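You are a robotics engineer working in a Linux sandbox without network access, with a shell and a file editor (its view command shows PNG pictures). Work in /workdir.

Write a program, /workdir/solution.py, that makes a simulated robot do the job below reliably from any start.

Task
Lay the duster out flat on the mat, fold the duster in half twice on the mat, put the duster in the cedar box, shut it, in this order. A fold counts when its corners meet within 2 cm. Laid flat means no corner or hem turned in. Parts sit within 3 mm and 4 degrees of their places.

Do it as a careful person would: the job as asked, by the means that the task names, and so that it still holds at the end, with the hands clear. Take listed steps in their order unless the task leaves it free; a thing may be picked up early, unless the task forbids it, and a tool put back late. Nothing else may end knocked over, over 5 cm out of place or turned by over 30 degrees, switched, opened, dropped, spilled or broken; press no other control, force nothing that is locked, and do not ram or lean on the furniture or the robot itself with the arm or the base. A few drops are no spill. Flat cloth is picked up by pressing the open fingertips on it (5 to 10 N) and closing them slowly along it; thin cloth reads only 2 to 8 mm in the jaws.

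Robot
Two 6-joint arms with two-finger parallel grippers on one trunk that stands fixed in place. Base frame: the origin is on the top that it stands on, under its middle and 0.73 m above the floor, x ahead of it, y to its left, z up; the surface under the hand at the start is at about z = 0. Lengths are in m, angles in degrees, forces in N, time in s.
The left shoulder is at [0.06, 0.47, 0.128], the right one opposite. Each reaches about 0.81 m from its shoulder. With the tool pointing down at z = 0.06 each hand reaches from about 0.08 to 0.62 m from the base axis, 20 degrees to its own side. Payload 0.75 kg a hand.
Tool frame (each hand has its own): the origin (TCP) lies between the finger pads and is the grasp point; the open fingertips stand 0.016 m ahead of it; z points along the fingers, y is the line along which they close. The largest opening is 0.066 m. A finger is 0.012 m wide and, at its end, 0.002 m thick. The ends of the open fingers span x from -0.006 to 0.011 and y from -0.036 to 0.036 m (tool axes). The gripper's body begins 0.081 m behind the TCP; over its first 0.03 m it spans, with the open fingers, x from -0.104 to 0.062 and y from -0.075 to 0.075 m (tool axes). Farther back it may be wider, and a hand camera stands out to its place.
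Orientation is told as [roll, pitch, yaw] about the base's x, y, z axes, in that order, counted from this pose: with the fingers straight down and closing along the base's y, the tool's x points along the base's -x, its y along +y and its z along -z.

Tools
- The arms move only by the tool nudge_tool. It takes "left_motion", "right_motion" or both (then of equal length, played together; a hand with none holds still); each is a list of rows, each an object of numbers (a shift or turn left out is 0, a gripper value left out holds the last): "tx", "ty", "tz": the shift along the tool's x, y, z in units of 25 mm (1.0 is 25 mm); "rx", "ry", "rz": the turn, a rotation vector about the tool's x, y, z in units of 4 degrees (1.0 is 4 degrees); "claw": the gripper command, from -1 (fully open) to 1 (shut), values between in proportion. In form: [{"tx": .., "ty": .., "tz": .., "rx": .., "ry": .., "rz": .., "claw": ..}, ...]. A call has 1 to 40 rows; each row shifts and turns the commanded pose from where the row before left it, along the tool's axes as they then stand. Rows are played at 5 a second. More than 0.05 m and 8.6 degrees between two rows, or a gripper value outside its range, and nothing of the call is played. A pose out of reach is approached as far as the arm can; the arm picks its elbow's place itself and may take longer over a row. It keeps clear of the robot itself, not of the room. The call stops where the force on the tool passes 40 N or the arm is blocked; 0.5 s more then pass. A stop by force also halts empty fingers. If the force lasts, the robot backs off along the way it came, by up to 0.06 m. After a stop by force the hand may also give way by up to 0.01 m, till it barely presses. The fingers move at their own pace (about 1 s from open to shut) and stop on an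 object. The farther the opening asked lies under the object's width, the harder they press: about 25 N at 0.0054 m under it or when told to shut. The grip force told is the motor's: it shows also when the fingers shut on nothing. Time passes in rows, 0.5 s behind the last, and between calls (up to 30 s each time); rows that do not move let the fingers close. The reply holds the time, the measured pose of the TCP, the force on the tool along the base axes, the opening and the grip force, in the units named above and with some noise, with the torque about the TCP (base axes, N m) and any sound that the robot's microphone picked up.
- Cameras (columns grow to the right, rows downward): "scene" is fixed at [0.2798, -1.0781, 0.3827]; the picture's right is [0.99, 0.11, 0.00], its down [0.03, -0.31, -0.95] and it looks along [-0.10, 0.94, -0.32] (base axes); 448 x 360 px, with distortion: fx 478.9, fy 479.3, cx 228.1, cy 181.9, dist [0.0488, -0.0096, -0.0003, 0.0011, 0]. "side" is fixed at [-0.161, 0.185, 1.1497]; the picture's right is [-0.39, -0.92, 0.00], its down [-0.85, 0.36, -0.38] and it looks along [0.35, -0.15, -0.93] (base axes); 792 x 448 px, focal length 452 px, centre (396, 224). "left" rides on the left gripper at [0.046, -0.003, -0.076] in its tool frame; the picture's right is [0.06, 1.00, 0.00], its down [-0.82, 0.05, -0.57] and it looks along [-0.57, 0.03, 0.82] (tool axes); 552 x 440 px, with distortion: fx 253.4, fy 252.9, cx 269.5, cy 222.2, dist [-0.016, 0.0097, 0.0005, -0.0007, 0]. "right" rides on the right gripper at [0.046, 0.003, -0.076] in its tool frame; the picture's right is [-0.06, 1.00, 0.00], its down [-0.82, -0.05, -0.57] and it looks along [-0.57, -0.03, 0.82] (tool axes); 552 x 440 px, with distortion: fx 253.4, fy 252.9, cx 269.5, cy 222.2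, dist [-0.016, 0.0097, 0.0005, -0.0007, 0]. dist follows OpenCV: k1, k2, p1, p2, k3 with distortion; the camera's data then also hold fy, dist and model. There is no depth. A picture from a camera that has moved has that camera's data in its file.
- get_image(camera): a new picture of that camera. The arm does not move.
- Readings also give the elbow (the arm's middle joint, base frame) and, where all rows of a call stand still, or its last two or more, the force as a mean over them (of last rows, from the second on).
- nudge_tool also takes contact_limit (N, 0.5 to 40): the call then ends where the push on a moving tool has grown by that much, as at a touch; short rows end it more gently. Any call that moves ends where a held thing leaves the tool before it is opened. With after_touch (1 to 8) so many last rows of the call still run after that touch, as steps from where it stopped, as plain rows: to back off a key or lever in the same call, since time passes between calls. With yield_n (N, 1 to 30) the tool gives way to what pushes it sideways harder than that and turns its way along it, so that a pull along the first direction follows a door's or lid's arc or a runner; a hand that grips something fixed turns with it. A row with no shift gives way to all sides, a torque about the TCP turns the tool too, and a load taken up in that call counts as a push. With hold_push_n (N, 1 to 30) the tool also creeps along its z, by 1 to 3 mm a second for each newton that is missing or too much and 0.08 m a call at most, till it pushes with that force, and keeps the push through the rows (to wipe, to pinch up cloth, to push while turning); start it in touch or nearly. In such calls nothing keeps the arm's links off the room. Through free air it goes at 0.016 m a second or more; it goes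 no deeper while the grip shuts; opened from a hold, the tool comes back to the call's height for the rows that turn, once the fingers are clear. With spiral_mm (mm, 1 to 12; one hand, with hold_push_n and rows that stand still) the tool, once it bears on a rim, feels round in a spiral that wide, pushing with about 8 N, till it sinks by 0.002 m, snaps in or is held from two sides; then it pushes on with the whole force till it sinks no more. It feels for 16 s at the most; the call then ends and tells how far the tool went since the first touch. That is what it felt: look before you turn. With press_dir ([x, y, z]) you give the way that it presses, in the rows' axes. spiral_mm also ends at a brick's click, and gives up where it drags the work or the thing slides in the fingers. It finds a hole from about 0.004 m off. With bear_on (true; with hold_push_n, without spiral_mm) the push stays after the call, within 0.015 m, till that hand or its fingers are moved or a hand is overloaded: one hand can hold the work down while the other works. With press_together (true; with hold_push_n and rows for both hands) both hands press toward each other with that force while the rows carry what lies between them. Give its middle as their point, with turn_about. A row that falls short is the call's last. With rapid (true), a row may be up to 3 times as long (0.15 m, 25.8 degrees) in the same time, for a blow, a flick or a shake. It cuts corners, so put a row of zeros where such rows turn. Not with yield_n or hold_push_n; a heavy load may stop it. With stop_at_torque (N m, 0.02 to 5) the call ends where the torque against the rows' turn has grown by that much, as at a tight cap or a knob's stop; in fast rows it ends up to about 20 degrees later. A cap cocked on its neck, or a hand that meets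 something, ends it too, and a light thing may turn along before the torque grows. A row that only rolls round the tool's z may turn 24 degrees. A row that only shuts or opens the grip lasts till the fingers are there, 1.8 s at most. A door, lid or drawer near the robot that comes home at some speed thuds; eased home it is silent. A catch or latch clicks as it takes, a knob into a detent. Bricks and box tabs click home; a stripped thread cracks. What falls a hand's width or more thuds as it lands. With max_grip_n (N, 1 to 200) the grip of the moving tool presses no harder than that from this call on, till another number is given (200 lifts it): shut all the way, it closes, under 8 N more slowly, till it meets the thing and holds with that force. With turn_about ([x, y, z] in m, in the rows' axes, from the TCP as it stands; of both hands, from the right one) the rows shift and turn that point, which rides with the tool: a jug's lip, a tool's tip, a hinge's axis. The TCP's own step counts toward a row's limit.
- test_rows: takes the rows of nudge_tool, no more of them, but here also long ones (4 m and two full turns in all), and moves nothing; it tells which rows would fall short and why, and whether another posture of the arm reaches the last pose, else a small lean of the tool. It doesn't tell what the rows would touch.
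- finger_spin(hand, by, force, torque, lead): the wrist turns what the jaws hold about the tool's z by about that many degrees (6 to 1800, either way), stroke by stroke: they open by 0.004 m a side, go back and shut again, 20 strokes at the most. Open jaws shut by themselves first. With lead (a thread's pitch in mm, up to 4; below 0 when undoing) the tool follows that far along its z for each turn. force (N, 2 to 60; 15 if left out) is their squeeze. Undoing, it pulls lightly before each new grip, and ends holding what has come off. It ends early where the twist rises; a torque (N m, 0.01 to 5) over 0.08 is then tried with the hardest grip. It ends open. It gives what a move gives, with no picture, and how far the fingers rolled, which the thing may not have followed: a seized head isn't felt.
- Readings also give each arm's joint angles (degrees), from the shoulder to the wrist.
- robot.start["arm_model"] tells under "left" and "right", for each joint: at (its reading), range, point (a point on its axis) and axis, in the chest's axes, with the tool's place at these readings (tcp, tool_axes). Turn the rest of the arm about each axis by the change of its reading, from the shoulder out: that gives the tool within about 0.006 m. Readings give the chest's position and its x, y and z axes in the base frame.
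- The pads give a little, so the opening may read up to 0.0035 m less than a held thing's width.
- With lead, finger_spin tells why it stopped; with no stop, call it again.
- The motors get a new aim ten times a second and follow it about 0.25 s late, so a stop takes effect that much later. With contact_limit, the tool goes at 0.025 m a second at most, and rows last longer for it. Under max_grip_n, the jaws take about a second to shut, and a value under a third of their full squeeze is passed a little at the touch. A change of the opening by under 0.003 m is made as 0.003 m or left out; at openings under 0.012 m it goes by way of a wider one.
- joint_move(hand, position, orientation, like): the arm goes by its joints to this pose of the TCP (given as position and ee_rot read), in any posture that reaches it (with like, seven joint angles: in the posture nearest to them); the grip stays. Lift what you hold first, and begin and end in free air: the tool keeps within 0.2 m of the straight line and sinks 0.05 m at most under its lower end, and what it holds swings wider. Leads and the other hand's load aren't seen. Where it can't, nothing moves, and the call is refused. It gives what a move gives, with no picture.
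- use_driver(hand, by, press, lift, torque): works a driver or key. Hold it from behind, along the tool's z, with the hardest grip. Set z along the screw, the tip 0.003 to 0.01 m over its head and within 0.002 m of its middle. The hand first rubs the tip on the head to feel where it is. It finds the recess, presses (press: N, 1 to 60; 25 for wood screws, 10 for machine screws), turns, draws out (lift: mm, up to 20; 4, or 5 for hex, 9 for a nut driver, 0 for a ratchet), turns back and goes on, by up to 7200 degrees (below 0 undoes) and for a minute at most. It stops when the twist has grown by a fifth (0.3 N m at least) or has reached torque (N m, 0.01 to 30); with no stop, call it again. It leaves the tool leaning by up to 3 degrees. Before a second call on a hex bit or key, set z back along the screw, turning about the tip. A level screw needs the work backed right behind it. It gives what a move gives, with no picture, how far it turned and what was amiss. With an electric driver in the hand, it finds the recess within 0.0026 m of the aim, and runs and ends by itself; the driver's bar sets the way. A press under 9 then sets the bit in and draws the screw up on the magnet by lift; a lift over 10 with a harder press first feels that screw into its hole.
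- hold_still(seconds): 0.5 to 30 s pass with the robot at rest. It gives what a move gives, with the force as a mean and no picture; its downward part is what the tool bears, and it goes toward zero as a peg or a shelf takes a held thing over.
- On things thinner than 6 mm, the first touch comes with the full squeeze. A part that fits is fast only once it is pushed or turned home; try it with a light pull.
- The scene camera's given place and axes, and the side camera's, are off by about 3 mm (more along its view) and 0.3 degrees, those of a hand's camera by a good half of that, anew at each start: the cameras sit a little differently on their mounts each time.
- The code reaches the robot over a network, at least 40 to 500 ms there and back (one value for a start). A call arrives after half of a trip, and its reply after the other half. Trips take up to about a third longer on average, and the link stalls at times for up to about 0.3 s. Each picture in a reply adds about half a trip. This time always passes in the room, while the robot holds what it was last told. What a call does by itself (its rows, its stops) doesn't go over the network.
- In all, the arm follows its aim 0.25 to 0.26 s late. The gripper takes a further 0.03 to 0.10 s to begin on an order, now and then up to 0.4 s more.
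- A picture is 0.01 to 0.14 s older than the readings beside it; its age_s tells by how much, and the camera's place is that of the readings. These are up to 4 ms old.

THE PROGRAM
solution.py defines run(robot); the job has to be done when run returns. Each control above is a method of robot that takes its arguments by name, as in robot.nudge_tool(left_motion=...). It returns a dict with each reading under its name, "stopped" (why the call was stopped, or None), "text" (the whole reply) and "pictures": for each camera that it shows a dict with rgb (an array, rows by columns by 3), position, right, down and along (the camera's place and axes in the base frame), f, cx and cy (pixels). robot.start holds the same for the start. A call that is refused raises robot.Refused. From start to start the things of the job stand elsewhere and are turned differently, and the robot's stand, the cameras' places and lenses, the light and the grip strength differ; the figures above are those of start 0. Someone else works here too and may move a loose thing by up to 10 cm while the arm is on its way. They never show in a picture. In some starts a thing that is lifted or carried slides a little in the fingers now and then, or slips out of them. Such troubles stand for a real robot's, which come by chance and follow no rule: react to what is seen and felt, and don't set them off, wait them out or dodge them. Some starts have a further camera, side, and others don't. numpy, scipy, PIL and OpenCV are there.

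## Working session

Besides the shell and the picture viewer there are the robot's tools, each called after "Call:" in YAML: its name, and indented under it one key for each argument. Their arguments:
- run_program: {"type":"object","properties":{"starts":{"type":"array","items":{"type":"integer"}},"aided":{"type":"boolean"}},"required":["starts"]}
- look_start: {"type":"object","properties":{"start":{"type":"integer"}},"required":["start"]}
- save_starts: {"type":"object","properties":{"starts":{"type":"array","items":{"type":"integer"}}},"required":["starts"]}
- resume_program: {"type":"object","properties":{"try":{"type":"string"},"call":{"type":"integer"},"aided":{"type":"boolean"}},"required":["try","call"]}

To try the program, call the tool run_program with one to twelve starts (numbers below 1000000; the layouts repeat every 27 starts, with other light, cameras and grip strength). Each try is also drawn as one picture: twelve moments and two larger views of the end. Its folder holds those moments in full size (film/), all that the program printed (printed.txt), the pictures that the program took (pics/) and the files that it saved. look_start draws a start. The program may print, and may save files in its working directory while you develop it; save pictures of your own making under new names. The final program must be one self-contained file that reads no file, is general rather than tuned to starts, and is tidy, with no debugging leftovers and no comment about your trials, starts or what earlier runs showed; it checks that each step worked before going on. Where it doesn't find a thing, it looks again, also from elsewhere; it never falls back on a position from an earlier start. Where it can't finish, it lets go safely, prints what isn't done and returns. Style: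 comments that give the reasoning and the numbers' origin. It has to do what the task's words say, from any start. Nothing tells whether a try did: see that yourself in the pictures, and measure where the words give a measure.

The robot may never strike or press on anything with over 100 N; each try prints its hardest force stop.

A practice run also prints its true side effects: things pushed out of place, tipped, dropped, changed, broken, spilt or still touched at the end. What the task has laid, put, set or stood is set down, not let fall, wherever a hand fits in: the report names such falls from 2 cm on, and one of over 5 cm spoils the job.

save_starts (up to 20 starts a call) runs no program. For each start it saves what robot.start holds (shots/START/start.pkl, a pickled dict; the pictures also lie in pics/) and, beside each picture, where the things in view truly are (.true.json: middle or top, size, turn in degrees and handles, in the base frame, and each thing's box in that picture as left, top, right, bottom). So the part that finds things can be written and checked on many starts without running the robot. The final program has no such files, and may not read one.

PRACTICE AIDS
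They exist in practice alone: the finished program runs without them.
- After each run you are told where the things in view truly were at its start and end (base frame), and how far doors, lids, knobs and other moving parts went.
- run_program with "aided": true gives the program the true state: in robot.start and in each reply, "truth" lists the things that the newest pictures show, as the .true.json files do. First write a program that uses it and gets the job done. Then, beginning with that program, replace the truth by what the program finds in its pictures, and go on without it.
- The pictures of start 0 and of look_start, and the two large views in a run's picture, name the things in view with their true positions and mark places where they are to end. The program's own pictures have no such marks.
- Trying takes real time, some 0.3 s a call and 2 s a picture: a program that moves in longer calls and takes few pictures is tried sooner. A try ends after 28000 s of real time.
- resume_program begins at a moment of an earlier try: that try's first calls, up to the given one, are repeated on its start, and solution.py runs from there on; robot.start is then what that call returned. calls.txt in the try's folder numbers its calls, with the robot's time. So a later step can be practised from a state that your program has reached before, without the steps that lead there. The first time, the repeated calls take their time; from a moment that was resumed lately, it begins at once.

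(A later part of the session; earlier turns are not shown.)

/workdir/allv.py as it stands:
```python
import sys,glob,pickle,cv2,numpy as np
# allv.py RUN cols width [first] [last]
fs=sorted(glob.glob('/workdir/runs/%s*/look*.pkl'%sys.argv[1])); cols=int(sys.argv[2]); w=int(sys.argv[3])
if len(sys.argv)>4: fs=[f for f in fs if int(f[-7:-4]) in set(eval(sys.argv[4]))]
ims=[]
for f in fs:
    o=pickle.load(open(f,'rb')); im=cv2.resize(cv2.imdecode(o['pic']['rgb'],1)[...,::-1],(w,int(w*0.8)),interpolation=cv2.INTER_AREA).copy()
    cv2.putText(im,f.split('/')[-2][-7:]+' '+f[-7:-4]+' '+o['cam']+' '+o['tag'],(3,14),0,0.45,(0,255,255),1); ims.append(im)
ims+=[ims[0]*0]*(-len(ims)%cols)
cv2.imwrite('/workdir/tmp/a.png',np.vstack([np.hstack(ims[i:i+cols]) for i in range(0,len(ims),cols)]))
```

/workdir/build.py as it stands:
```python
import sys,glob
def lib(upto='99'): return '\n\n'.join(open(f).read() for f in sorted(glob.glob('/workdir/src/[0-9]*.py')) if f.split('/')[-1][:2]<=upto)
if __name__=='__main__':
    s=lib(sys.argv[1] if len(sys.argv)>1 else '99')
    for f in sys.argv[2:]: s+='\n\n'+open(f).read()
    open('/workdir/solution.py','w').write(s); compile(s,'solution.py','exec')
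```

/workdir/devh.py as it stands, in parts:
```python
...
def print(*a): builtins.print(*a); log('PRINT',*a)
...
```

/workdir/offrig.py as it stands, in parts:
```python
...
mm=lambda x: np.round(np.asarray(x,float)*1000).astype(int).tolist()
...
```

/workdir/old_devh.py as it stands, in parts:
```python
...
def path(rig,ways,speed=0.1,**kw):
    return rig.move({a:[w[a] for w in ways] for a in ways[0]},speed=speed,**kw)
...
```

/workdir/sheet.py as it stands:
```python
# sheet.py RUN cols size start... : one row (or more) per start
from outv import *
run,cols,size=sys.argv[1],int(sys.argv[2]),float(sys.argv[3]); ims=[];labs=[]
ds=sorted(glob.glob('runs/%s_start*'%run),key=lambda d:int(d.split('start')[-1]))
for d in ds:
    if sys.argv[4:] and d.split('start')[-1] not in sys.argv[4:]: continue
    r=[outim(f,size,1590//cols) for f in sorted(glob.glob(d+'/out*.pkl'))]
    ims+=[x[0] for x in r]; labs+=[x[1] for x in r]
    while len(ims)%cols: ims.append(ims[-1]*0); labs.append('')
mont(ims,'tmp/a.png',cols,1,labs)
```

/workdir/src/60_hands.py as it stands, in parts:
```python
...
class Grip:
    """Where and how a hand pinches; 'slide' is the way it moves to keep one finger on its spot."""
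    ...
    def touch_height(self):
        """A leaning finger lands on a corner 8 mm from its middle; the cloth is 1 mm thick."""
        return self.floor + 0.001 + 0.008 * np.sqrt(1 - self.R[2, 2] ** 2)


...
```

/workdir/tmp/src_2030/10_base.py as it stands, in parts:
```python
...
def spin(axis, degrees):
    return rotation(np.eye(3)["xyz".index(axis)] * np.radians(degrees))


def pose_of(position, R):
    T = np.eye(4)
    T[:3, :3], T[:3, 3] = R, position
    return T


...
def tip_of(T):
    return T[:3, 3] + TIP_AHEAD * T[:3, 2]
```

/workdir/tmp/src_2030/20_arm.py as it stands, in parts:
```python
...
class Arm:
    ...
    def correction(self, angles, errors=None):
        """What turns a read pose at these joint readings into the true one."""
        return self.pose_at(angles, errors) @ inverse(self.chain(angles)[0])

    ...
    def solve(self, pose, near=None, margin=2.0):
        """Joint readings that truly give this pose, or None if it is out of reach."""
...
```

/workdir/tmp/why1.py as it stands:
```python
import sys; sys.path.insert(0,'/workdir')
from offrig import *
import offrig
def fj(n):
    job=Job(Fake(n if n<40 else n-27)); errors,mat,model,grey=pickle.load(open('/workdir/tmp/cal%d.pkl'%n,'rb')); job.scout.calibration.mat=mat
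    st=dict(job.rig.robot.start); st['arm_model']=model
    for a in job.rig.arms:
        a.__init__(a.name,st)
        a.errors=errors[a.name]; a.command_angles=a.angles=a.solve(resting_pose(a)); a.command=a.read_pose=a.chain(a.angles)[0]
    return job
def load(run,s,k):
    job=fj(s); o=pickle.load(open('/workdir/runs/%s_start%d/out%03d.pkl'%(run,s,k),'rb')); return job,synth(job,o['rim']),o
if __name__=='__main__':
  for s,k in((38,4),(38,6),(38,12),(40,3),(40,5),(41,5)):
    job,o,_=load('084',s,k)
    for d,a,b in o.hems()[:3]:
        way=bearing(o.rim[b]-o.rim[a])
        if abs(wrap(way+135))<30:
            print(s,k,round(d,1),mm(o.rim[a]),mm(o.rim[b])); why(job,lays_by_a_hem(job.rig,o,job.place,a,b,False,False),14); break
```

Call:
resume_program:
  try: "084_start43"
  call: 174
  aided: true

```text
start 43: the program ran to its end; ended at 351 s after 49 calls; force stops 0; side effects: none; picture: runs/094_start43/film.png
truly, at the start (base frame, m): duster middle [0.342, -0.458, 0.015], its own corners [[0.375, -0.571, 0.02], [0.308, -0.536, 0.023], [0.301, -0.324, 0.002], [0.433, -0.457, 0.003]], 33% lying open; mat top [0.158, -0.131, 0.0], turned 90.0 degrees; duster box top [0.288, 0.204, 0.017], turned -180.0 degrees; cedar lid middle [0.07, 0.223, 0.027], turned -177.0 degrees; cedar box middle [0.288, 0.204, 0.035], turned -90.0 degrees; cedar box job board middle [0.183, 0.204, 0.006], turned -90.0 degrees
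truly, at the end (base frame, m): duster middle [0.179, -0.101, 0.005], its own corners [[0.118, -0.168, 0.003], [0.117, -0.167, 0.001], [0.124, -0.169, 0.012], [0.124, -0.172, 0.004]], 27% lying open; mat top [0.158, -0.131, 0.0], turned 90.0 degrees; duster box top [0.288, 0.204, 0.017], turned -180.0 degrees; cedar lid middle [0.07, 0.223, 0.027], turned -177.0 degrees; cedar box middle [0.288, 0.204, 0.035], turned -90.0 degrees; cedar box job board middle [0.183, 0.204, 0.006], turned -90.0 degrees
```

```bash
cd /workdir; grep -E "^(ACT|QUAD|CRASH|LEG)" runs/094_start43/log.txt | sed -E 's/true sides.*GAPS/GAPS/' | cut -c1-290; python3 allv.py 094_start43 4 400 "range(5,17)"
```

```text
QUAD 1 F1 t284 #8 open 0.52 mid [209, -113] sides [268, 139, 276, 133] diag [303, 305] blunt [4, 4, 3, 2] tip [114, 124, 105, 116] stray 3 GAPS [3, 270, 13, 263, 269, 264] [[77, -185, 3], [76, -183, 1], [346, -171, 3], [340, -179, 12]]
LEG [306, -110, 101] [368, -157, 18] [367, -157, 20] [[89, -163, 3], [89, -161, 1], [362, -158, 1], [358, -170, 7]]
LEG [305, -111, 100] [333, -165, 10] [327, -159, 16] [[89, -163, 3], [89, -161, 1], [358, -154, 1], [357, -171, 6]]
LEG [304, -93, 62] [316, -161, 20] [315, -160, 25] [[90, -163, 3], [89, -161, 1], [361, -169, 9], [352, -184, 16]]
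LEG [303, -79, 42] [307, -156, 25] [306, -155, 32] [[90, -163, 3], [89, -161, 1], [347, -184, 20], [337, -195, 24]]
LEG [303, -70, 24] [306, -146, 28] [307, -143, 34] [[90, -163, 3], [89, -161, 1], [344, -176, 33], [334, -182, 37]]
LEG [303, -66, 22] [307, -144, 33]
ACT scoop True [0.0023, 0.0027] tips [[303, -66, 23], [325, -152, 27]] plan [[304, -63], [315, -150]] [[90, -163, 3], [89, -161, 1], [347, -170, 53], [341, -176, 55]] t327 #35
ACT shift [-2, 17] target [124, -182] tip [160, -141, 46] [[123, -167, 2], [122, -166, 1], [145, -162, 74], [150, -172, 67]]
ACT turned True t341 #42
QUAD 2 F2 t350 #49 open 0.27 mid [185, -100] sides [137, 139, 135, 141] diag [196, 194] blunt [6, 3, 2, 1] tip [127, 116, 105, 105] stray 4 GAPS [2, 13, 9, 7, 11, 9] [[120, -170, 3], [119, -169, 1], [126, -171, 12], [126, -174, 4]]
```

View /workdir/tmp/a.png

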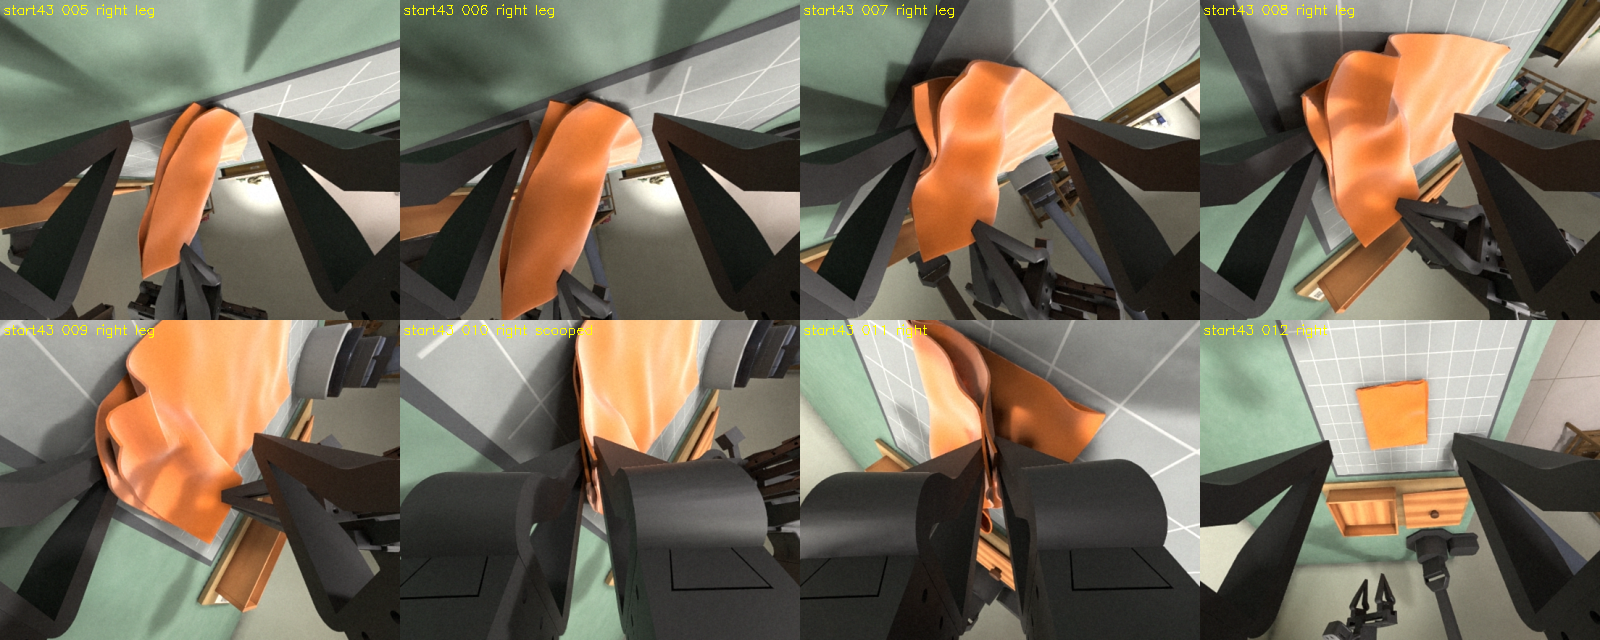

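```bash
cd /workdir && python3 sheet.py 091 8 0.46 48 55; cp tmp/a.png tmp/b.png; python3 sheet.py 091 8 0.46 49 51
```

```text
(no output)
```

View /workdir/tmp/b.png

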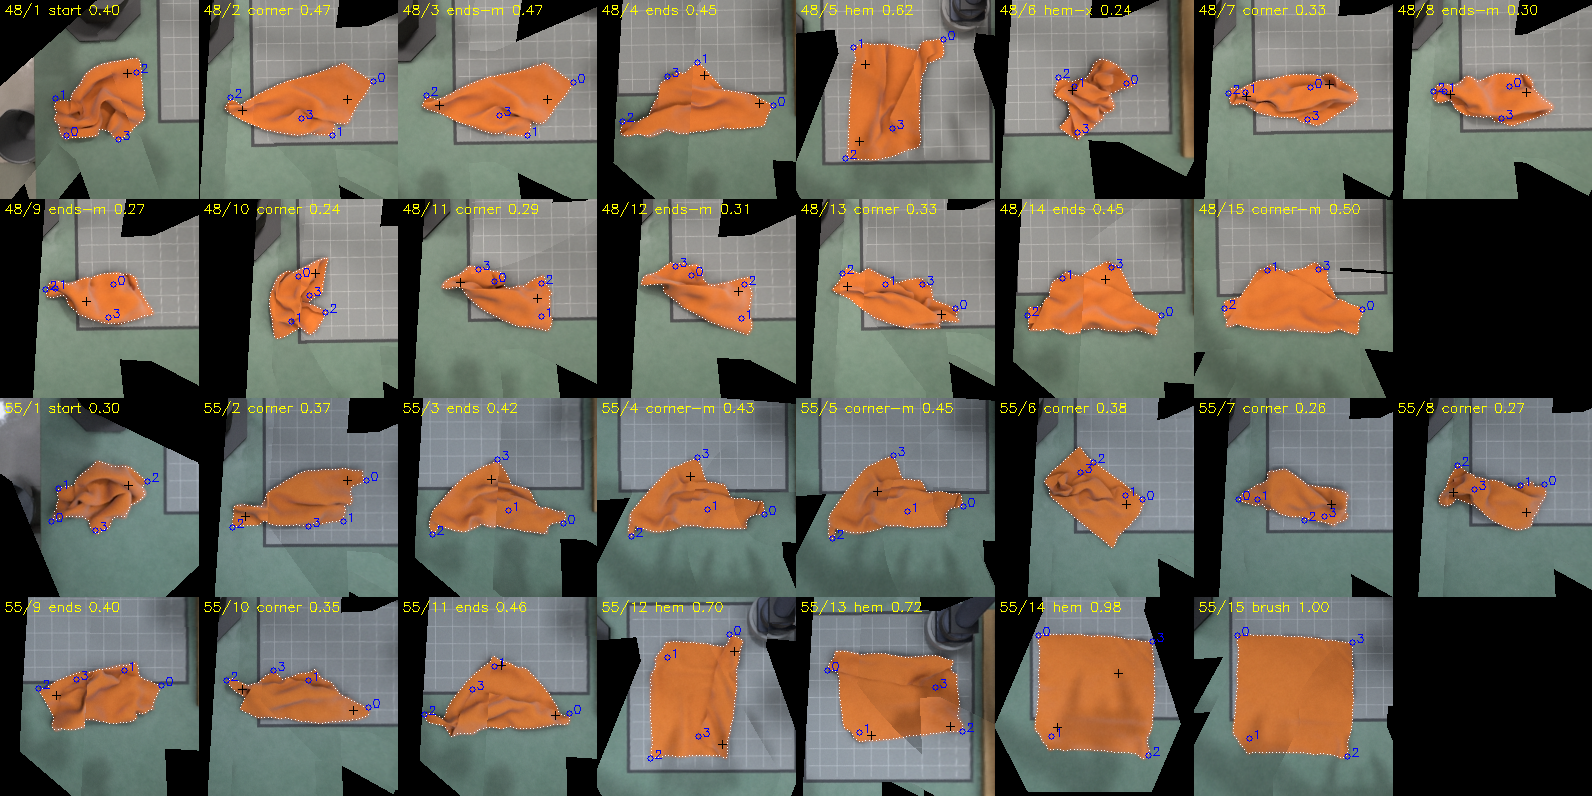

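View /workdir/tmp/a.png

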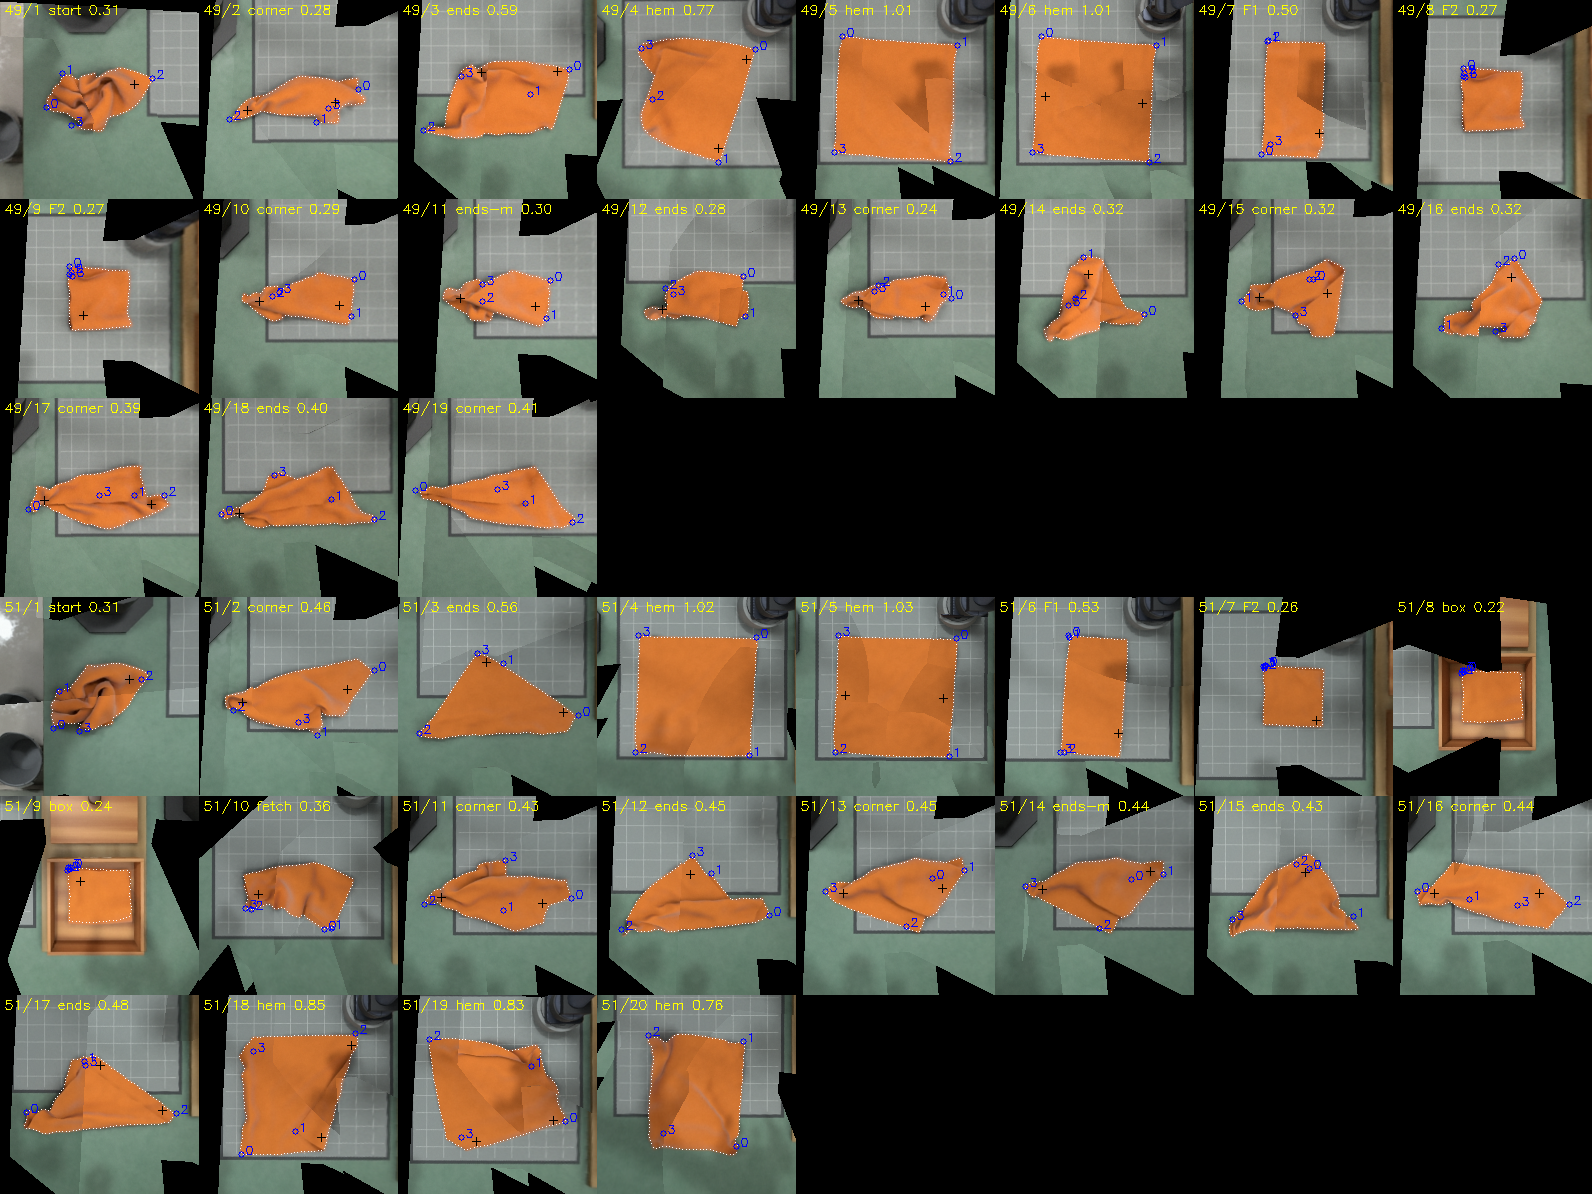

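```bash
cd /workdir && grep -h "missed" runs/091_start*/log.txt | cut -c1-80; for p in "48 ends" "55 corner"; do set -- $p; echo == $1; grep -m1 -B12 "ACT $2 missed" runs/091_start$1/log.txt | cut -c1-190; done; echo; grep -B9 "ACT corner missed" runs/091_start48/log.txt | cut -c1-190;  grep -B12 "ACT hem False" runs/091_start48/log.txt | cut -c1-250
```

```text
ACT ends missed [0, 28] t125 #73
ACT ends missed [0, 70] t389 #200
ACT ends missed [0, 66] t452 #232
ACT ends missed [0, 23] t578 #294
ACT corner missed [0] t710 #357
ACT ends missed [0, 23] t502 #273
ACT ends missed [0, 32] t610 #323
ACT hem missed [27, 3] t310 #199
ACT corner missed [0] t152 #95
ACT corner missed [0] t182 #115
ACT hem missed [0, 40] t673 #353
== 48
 #66 t108.2 r 2 [0.2743, -0.3545, 0.046] [0.3, 3.7, 102.4] F [1.5, 0.0, 5.2] w 0.05 0.0   
 #67 t110.3 l 6 [0.2539, -0.0915, 0.0316] [-4.2, -8.6, -79.8] F [8.06, -22.26, -3.32] w 0.05 0.1   
 #67 t110.3 r 6 [0.273, -0.3531, 0.0288] [0.8, 3.2, 102.6] F [0.13, 0.71, 4.5] w 0.05 0.1   
 #68 t112.2 l 5 [0.2547, -0.0936, 0.0339] [-4.1, -9.3, -79.7] F [-4.11, 10.54, -0.09] w 0.05 0.0   
 #68 t112.2 r 5 [0.2744, -0.3519, 0.0171] [0.5, 3.0, 102.7] F [-0.04, 0.99, 8.48] w 0.0497 0.1   
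 #69 t113.8 l 4 [0.2548, -0.0941, 0.034] [-4.1, -9.4, -79.7] F [-4.72, 12.45, 0.55] w 0.05 0.1   
 #69 t113.8 r 4 [0.2744, -0.352, 0.0171] [0.4, 3.0, 102.7] F [-1.07, -0.5, 10.42] w 0.0498 0.1   
 #70 t115.4 l 4 [0.2547, -0.0947, 0.034] [-4.1, -9.4, -79.7] F [-4.02, 11.48, 0.52] w 0.05 0.1   
 #71 t117.1 l 4 [0.2547, -0.095, 0.0341] [-4.1, -9.5, -79.8] F [-6.8, 18.76, -0.06] w 0.05 0.0   
 #72 t118.7 l 4 [0.2548, -0.0955, 0.034] [-4.0, -9.6, -79.7] F [-3.53, 9.6, 1.6] w 0.05 0.0   
 #73 t125.4 l 13 [0.2551, -0.0961, 0.0298] [-4.1, -9.4, -79.7] F [0.4, -0.31, 0.89] w 0.0 26.0   
 #73 t125.4 r 13 [0.276, -0.3518, 0.017] [0.1, 3.0, 102.3] F [-0.13, -0.4, 8.82] w 0.0028 32.9   
ACT ends missed [0, 28] t125 #73
== 55
 #86 t133.8 r 7 [0.3535, -0.098, 0.2442] [0.7, -8.4, 90.4] F [-9.9, -11.8, -6.1] w 0.0657 0.1   
 #87 look 18 right 
QUAD 3 ends t134 #87 open 0.42 mid [363, -120] sides [139, 324, 235, 282] diag [272, 407] blunt [8, 15, 21, 167] tip [169, 136, 131, 147] stray 87 true sides [132, 184, 231, 214] diag [304, 
HEMS [(3.1, 260, 90), (5.2, 223, -41), (7.8, 198, -126)]
 #88 t136.1 r 7 [0.2666, -0.2719, 0.2136] [-0.5, 1.5, 50.4] F [6.9, 6.3, 4.2] w 0.0657 0.0   
PLAN Lay tried 1 tests 1 cpu 0.6 [270, -359]
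 #90 t139.8 r 12 [0.3338, -0.15, 0.0515] [-0.6, -0.4, -14.9] F [1.8, 1.1, 4.9] w 0.0498 0.0   
 #91 t140.9 r 2 [0.3326, -0.1497, 0.0451] [-1.2, -0.1, -14.8] F [-0.2, -0.5, 3.5] w 0.0498 0.1   
 #92 t142.7 r 6 [0.3337, -0.1484, 0.0322] [-1.1, 0.2, -14.8] F [0.8, 1.79, 5.0] w 0.0498 0.1   
 #93 t144.3 r 5 [0.3336, -0.1483, 0.0188] [-0.9, 0.1, -14.8] F [1.32, 1.65, 7.79] w 0.0498 0.0   
 #94 t145.7 r 4 [0.3337, -0.1481, 0.0187] [-0.8, 0.0, -14.8] F [2.09, 2.31, 9.55] w 0.0494 0.0   
 #95 t151.8 r 12 [0.3328, -0.1464, 0.0186] [-0.6, -0.2, -14.6] F [1.03, 1.58, 9.4] w 0.0 25.7   
ACT corner missed [0] t152 #95

 #349 t691.6 r 8 [0.273, -0.2823, 0.2133] [-3.6, 2.8, 50.0] F [6.5, 5.8, 3.5] w 0.066 0.0   
PLAN Lay tried 1 tests 1 cpu 0.8 [272, -347]
 #351 t695.8 r 11 [0.3271, -0.1206, 0.0486] [-3.2, -2.4, -7.6] F [1.3, 1.2, 4.4] w 0.05 0.0   
 #352 t697.1 r 2 [0.3263, -0.1215, 0.0438] [-3.2, -2.4, -7.4] F [0.7, 1.5, 3.5] w 0.05 0.1   
 #353 t699.1 r 6 [0.3255, -0.1221, 0.0284] [-3.2, -2.3, -7.2] F [0.63, 0.49, 4.17] w 0.05 0.1   
 #354 t701.0 r 5 [0.3265, -0.1206, 0.0158] [-3.1, -2.3, -7.1] F [1.02, 1.44, 5.4] w 0.05 0.1   
 #355 t702.6 r 4 [0.3266, -0.1205, 0.0156] [-3.1, -2.3, -7.1] F [1.65, 2.15, 8.22] w 0.05 0.1   
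 #356 t704.2 r 4 [0.3266, -0.1205, 0.0156] [-3.1, -2.3, -7.1] F [1.39, 1.96, 10.35] w 0.0502 0.7   
 #357 t710.5 r 13 [0.3269, -0.1202, 0.0156] [-3.1, -2.3, -6.8] F [-2.95, -4.13, 7.4] w 0.0 26.0   
ACT corner missed [0] t710 #357
 #146 t273.1 r 4 [0.2912, -0.2484, 0.0162] [0.6, -33.8, 91.0] F [0.45, -2.14, 10.33] w 0.0358 0.0   
 #147 t274.8 l 4 [0.1316, -0.2137, 0.0235] [-4.3, -35.7, -95.9] F [-0.24, 1.11, 6.99] w 0.0358 0.0   
 #148 t276.4 l 4 [0.1316, -0.2138, 0.0235] [-4.3, -35.8, -95.9] F [-0.85, 5.05, 7.48] w 0.0358 0.0   
 #149 t278.1 l 4 [0.1316, -0.2139, 0.0234] [-4.3, -35.8, -95.9] F [-1.02, 7.56, 8.01] w 0.0358 0.1   
 #150 t279.7 l 4 [0.1319, -0.2147, 0.023] [-4.2, -36.1, -95.9] F [1.1, -5.05, 8.5] w 0.0358 0.1   
 #151 t281.4 l 4 [0.1319, -0.2148, 0.023] [-4.2, -36.1, -95.9] F [-1.73, 8.45, 8.43] w 0.0358 0.8   
 #152 t283.0 l 4 [0.1319, -0.2149, 0.023] [-4.2, -36.1, -95.9] F [-2.29, 11.29, 8.4] w 0.0359 0.1   
 #153 t284.6 l 4 [0.1319, -0.2149, 0.023] [-4.2, -36.2, -95.9] F [-1.94, 10.46, 8.03] w 0.0359 0.6   
 #154 t293.9 l 10 [0.1521, -0.2137, 0.0231] [-3.6, -36.5, -94.6] F [0.99, 4.58, 6.87] w 0.0024 12.5   
 #154 t293.9 r 10 [0.2885, -0.2462, 0.0159] [0.8, -34.1, 91.6] F [-2.27, -0.47, 9.85] w 0.0097 26.0   
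 #155 t297.8 l 23 [0.2587, -0.1203, 0.2464] [19.6, -38.0, -147.3] F [-9.2, 15.8, -8.3] w 0.0023 11.2  STOP stopped in row 13 (right hand): the held thing left the tool; the commanded pose is now the measured one 
 #155 t297.8 r 23 [0.3804, -0.2686, 0.2512] [-2.0, -24.0, 51.4] F [2.1, 2.4, 3.2] w 0.0 25.9  STOP stopped in row 13 (right hand): the held thing left the tool; the commanded pose is now the measured one 
ACT hem False [23, 0] t298 #155
```

```bash
cd /workdir && python3 build.py; cat > tmp/pin.py <<'E'
import sys; sys.path.insert(0,'/workdir/tmp')
from why1 import *
rows=[]
for run in sys.argv[1:]:
  for d in sorted(glob.glob('/workdir/runs/%s_start*'%run),key=lambda d:int(d.split('start')[-1])):
    s=int(d.split('start')[-1]); job=fj(s if s<67 else s); H={'l':[],'r':[]}; 
    for l in open(d+'/log.txt'):
        m=re.match(r' #(\d+) t([\d.]+) ([lr]) (\d+) (\[.*?\]) (\[.*?\]) F (\[.*?\]) w ([\d.]+) ([\d.]+)',l)
        if not m: continue
        n,h,k=int(m[1]),m[3],int(m[4]); p,r,F,w=eval(m[5]),eval(m[6]),eval(m[7]),float(m[8]); Hh=H[h]; Hh.append((n,k,p,r,F,w))
        if len(Hh)>4 and w<0.02 and Hh[-2][5]>0.027 and k>=8 and Hh[-2][1] in(4,5):
            i=len(Hh)-2
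            while i>0 and Hh[i][1]!=6: i-=1
            a=job.rig.left if h=='l' else job.rig.right
            def true(e):
                R=spin('z',e[3][2])@spin('y',e[3][1])@spin('x',e[3][0])@FINGERS_DOWN; T=pose_of(e[2],R); E=a.errors; a.errors=E*0; q=a.solve(T,margin=-30); a.errors=E
                return (a.correction(q)@T,q) if q is not None else (None,None)
            T,q=true(Hh[-2]); T2,_=true(Hh[-1])
            if T is None or T2 is None: continue
            th=Grip((0,0),T[:3,:3]).touch_height()
            rows.append((w>0.0008,s,n,h,len(Hh)-2-i,round((tip_of(T)[2]-th)*1000,1),round((tip_of(T2)[2]-th)*1000,1),round(Hh[i][4][2],1),round(Hh[-2][4][2]-Hh[i][4][2],1),round(Hh[-1][4][2]-Hh[i][4][2],1),round(np.degrees(q[2])),round(np.degrees(np.arcsin(T[2,1])),1),round(np.degrees(np.arccos(-T[2,2]))),w,mm(tip_of(T)[:2])))
print('ok s n h steps z0 z1 idle gain0 gain1 elbow roll lean w')
for r in rows:
    if not r[0]: print(r)
ok=[r for r in rows if r[0]]; print(len(ok),len(rows))
for h in 'lr':
  A=np.array([r[4:14] for r in ok if r[3]==h],float); print(h,len(A)); print(np.percentile(A,[1,10,50,90,99],axis=0).round(4))
print([ (r[1],r[2],r[3],r[5],r[10],r[13]) for r in ok if r[5]>4 or r[10]<35])
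E
python3 tmp/pin.py 084 091
```

```text
ok s n h steps z0 z1 idle gain0 gain1 elbow roll lean w
(False, 37, 118, 'l', 9, 1.0, 0.8, 0.4, 2.0, 4.1, 32, 0.1, 0, 0.0, [251, -89])
(False, 38, 70, 'l', 4, 12.2, 10.5, -3.6, 4.7, 4.8, 43, 0.1, 10, 0.0, [274, -102])
(False, 39, 153, 'r', 3, -0.3, -0.2, 4.6, 5.8, 7.5, 115, 0.4, 0, 0.0, [265, -173])
(False, 40, 141, 'r', 1, 1.8, 1.8, 4.5, 6.0, 5.7, 107, 0.4, 0, 0.0, [308, -157])
(False, 40, 160, 'r', 1, 1.7, 2.1, 5.0, 5.3, 3.3, 109, 0.2, 0, 0.0, [303, -165])
(False, 45, 68, 'l', 4, 13.0, 11.8, -2.8, 4.6, 4.0, 42, -0.2, 10, 0.0, [258, -111])
(False, 45, 109, 'l', 4, 13.3, 10.8, -2.6, 5.2, 1.9, 46, 0.1, 0, 0.0, [395, 7])
(False, 45, 109, 'r', 2, 0.6, 0.8, 5.1, 5.8, 3.6, 113, 0.1, 0, 0.0, [285, -176])
(False, 48, 73, 'l', 5, 12.4, 8.1, -3.3, 4.9, 4.2, 47, -0.0, 10, 0.0, [257, -98])
(False, 48, 200, 'l', 4, -1.2, -1.2, 3.4, 5.0, 4.6, 45, -0.1, 20, 0.0, [247, -146])
(False, 48, 232, 'l', 6, -1.1, -1.2, 4.3, 6.0, 5.0, 43, -0.3, 30, 0.0, [274, -170])
(False, 48, 357, 'r', 3, -0.3, -0.3, 4.2, 6.2, 3.2, 94, 0.1, 0, 0.0, [327, -110])
(False, 49, 273, 'l', 4, 0.2, -0.2, 2.5, 4.9, 1.3, 36, -0.2, 20, 0.0, [274, -158])
(False, 51, 323, 'l', 4, -0.6, -0.4, 4.0, 5.1, 3.0, 35, -0.2, 10, 0.0, [254, -128])
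(False, 54, 199, 'r', 1, 1.2, 1.1, 4.5, 6.9, 4.3, 120, -0.2, 0, 0.0003, [324, -250])
(False, 55, 95, 'r', 2, 0.3, 0.2, 5.0, 4.6, 4.4, 100, 0.1, 0, 0.0, [334, -145])
(False, 55, 115, 'r', 2, 0.5, 0.3, 4.0, 4.9, 4.3, 103, 0.1, 0, 0.0, [324, -156])
(False, 57, 353, 'l', 1, 14.9, 11.0, -1.4, 6.0, 1.2, 46, -0.3, 1, 0.0, [423, 24])
355 373
l 153
[[  1.      -1.988   -2.04    -1.028    2.88     0.02    30.      -0.8      0.       0.0017]
 [  2.      -0.2     -0.18     2.4      4.6      2.      36.      -0.5      0.       0.0022]
 [  4.       1.4      1.4      4.       5.       3.2     55.      -0.1     13.       0.0029]
 [  7.       2.8      2.9      4.5      6.3      4.96    83.8      0.28    36.       0.0059]
 [  9.      14.304   15.54     4.9      8.084    6.24   113.88     0.548   40.       0.0179]]
r 202
[[  1.      -2.399   -2.399    3.4      4.6      1.805   71.01    -0.5      0.       0.0018]
 [  1.      -1.7     -1.5      4.2      4.9      4.     101.      -0.3      0.       0.0022]
 [  2.       0.1     -0.       4.85     6.25     5.8    131.      -0.       0.       0.0034]
 [  3.       1.19     1.29     5.5      8.9      8.69   145.       0.3     13.       0.0094]
 [  4.99     2.499    3.198    5.9     10.698   12.495  151.99     0.599   35.       0.0192]]
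[(36, 132, 'l', 4.2, 46, 0.0053), (38, 276, 'l', -0.1, 30, 0.0198), (38, 320, 'l', 0.3, 31, 0.0022), (39, 206, 'l', -0.5, 33, 0.0047), (41, 106, 'l', 0.8, 30, 0.0126), (41, 155, 'l', 2.1, 34, 0.0037), (46, 185, 'l', 4.2, 43, 0.0019), (47, 208, 'l', 10.8, 83, 0.0099), (48, 91, 'l', 4.4, 43, 0.002), (48, 293, 'l', 10.4, 33, 0.0048), (49, 360, 'l', 2.1, 32, 0.0021), (51, 228, 'l', 18.1, 117, 0.007), (54, 199, 'l', 1.8, 34, 0.0027), (57, 285, 'l', 1.0, 30, 0.0031), (59, 232, 'l', 20.8, 117, 0.0037), (59, 370, 'l', 0.5, 34, 0.0051)]
```

```bash
cd /workdir && grep -hE "^QUAD [0-9]+ (F2|box)" runs/08[5-9]_*/log.txt runs/09*/log.txt | sed -E 's/ t[0-9]+ #[0-9]+//; s/tip \[[^]]*\]//; s/true sides.*GAPS/GAPS/; s/\[\[.*//' | sort -k3,3 -s | uniq | cut -c1-170
```

```text
QUAD 2 F2 open 0.27 mid [174, -92] sides [138, 145, 136, 133] diag [199, 190] blunt [5, 3, 9, 2]  stray 7 GAPS [2, 12, 8, 3, 11, 5] 
QUAD 1 F2 open 0.26 mid [174, -92] sides [138, 141, 136, 134] diag [196, 192] blunt [4, 3, 7, 2]  stray 4 GAPS [2, 12, 8, 3, 11, 5] 
QUAD 1 F2 open 0.26 mid [174, -92] sides [139, 141, 136, 134] diag [196, 192] blunt [4, 3, 6, 2]  stray 4 GAPS [2, 12, 8, 3, 11, 5] 
QUAD 1 F2 open 0.26 mid [174, -92] sides [138, 141, 137, 134] diag [196, 192] blunt [4, 3, 7, 2]  stray 4 GAPS [2, 12, 8, 3, 11, 5] 
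QUAD 1 F2 open 0.26 mid [174, -92] sides [138, 141, 136, 134] diag [196, 192] blunt [4, 3, 6, 3]  stray 4 GAPS [2, 12, 8, 3, 11, 5] 
QUAD 8 F2 open 0.27 mid [159, -107] sides [150, 133, 129, 142] diag [196, 194] blunt [6, 5, 1, 3]  stray 8 GAPS [19, 8, 12, 23, 16, 7] 
QUAD 9 F2 open 0.27 mid [159, -106] sides [150, 133, 130, 142] diag [196, 196] blunt [6, 5, 1, 4]  stray 8 GAPS [19, 8, 12, 23, 16, 7] 
QUAD 13 F2 open 0.26 mid [165, -86] sides [133, 137, 135, 142] diag [198, 189] blunt [4, 4, 3, 6]  stray 4 GAPS [11, 11, 18, 26, 16, 15] 
QUAD 7 F2 open 0.26 mid [164, -103] sides [137, 137, 135, 139] diag [197, 190] blunt [5, 1, 3, 3]  stray 3 GAPS [3, 13, 12, 5, 12, 6] 
QUAD 7 F2 open 0.26 mid [171, -103] sides [139, 137, 136, 134] diag [192, 194] blunt [3, 3, 3, 2]  stray 2 GAPS [8, 7, 15, 2, 13, 9] 
QUAD 12 F2 open 0.26 mid [170, -102] sides [140, 133, 130, 140] diag [199, 184] blunt [7, 3, 3, 3]  stray 5 GAPS [7, 13, 15, 4, 13, 8] 
QUAD 18 F2 open 0.26 mid [157, -96] sides [139, 139, 131, 137] diag [201, 185] blunt [8, 5, 3, 3]  stray 5 GAPS [5, 15, 10, 14, 18, 10] 
QUAD 14 F2 open 0.26 mid [172, -103] sides [144, 133, 129, 138] diag [199, 185] blunt [7, 6, 3, 0]  stray 7 GAPS [11, 4, 12, 20, 9, 11] 
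QUAD 9 F2 open 0.30 mid [174, -83] sides [169, 138, 125, 203] diag [242, 200] blunt [54, 2, 2, 2]  stray 36 GAPS [8, 67, 5, 68, 70, 65] 
QUAD 10 F2 open 0.31 mid [174, -82] sides [168, 138, 126, 204] diag [242, 203] blunt [53, 3, 2, 2]  stray 36 GAPS [8, 67, 5, 68, 70, 65] 
QUAD 8 F2 open 0.24 mid [182, -97] sides [137, 144, 116, 133] diag [195, 180] blunt [7, 5, 7, 2]  stray 5 GAPS [5, 13, 29, 11, 18, 16] 
QUAD 21 F2 open 0.26 mid [173, -116] sides [138, 141, 128, 133] diag [196, 186] blunt [4, 7, 3, 1]  stray 4 GAPS [8, 9, 2, 6, 4, 9] 
QUAD 7 F2 open 0.27 mid [158, -100] sides [138, 139, 133, 143] diag [198, 193] blunt [2, 5, 2, 5]  stray 4 GAPS [7, 15, 12, 3, 13, 9] 
QUAD 2 F2 open 0.28 mid [177, -130] sides [136, 136, 144, 155] diag [199, 204] blunt [5, 4, 2, 19]  stray 16 GAPS [2, 21, 10, 19, 20, 19] 
QUAD 2 F2 open 0.27 mid [185, -100] sides [137, 139, 135, 141] diag [196, 194] blunt [6, 3, 2, 1]  stray 4 GAPS [2, 13, 9, 7, 11, 9] 
QUAD 14 box open 0.25 mid [292, 213] sides [140, 132, 121, 140] diag [185, 191] blunt [4, 4, 1, 3]  stray 3 GAPS [8, 9, 22, 30, 12, 21] 
QUAD 8 box open 0.22 mid [276, 213] sides [121, 139, 107, 134] diag [178, 177] blunt [5, 5, 5, 3]  stray 4 GAPS [5, 9, 9, 4, 11, 4] 
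QUAD 9 box open 0.24 mid [281, 216] sides [128, 142, 113, 142] diag [188, 184] blunt [5, 5, 8, 2]  stray 5 GAPS [5, 9, 9, 4, 11, 4] 
QUAD 8 box open 0.26 mid [293, 207] sides [134, 135, 130, 143] diag [190, 193] blunt [4, 1, 1, 11]  stray 9 GAPS [12, 4, 17, 6, 13, 18] 
QUAD 13 box open 0.26 mid [283, 211] sides [137, 135, 130, 139] diag [193, 189] blunt [11, 2, 0, 5]  stray 9 GAPS [2, 12, 14, 3, 13, 3] 
QUAD 19 box open 0.25 mid [281, 219] sides [138, 134, 131, 135] diag [192, 189] blunt [6, 2, 2, 3]  stray 4 GAPS [3, 15, 8, 14, 13, 14] 
QUAD 15 box open 0.25 mid [287, 221] sides [141, 135, 125, 131] diag [193, 183] blunt [9, 2, 1, 1]  stray 6 GAPS [11, 3, 6, 17, 11, 9] 
QUAD 9 box open 0.25 mid [168, -112] sides [135, 142, 119, 138] diag [184, 193] blunt [5, 6, 5, 2]  stray 7 GAPS [5, 13, 28, 11, 18, 15] 
QUAD 10 box open 0.25 mid [152, -127] sides [135, 141, 116, 138] diag [183, 192] blunt [6, 6, 5, 2]  stray 7 GAPS [5, 12, 28, 11, 18, 16] 
QUAD 11 box open 0.25 mid [144, -140] sides [135, 140, 118, 138] diag [182, 193] blunt [5, 7, 6, 2]  stray 7 GAPS [5, 13, 28, 11, 18, 16] 
QUAD 12 box open 0.25 mid [143, -141] sides [135, 140, 119, 140] diag [184, 193] blunt [5, 6, 5, 3]  stray 6 GAPS [5, 13, 28, 11, 18, 16] 
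QUAD 22 box open 0.25 mid [285, 211] sides [137, 134, 127, 135] diag [191, 186] blunt [7, 5, 2, 2]  stray 5 GAPS [10, 5, 2, 8, 6, 4] 
QUAD 8 box open 0.22 mid [287, 214] sides [119, 143, 111, 131] diag [179, 179] blunt [1, 5, 4, 2]  stray 4 GAPS [5, 15, 13, 1, 14, 7] 
QUAD 9 box open 0.24 mid [293, 215] sides [125, 145, 118, 137] diag [185, 186] blunt [4, 5, 6, 2]  stray 4 GAPS [5, 15, 13, 1, 14, 7] 
```

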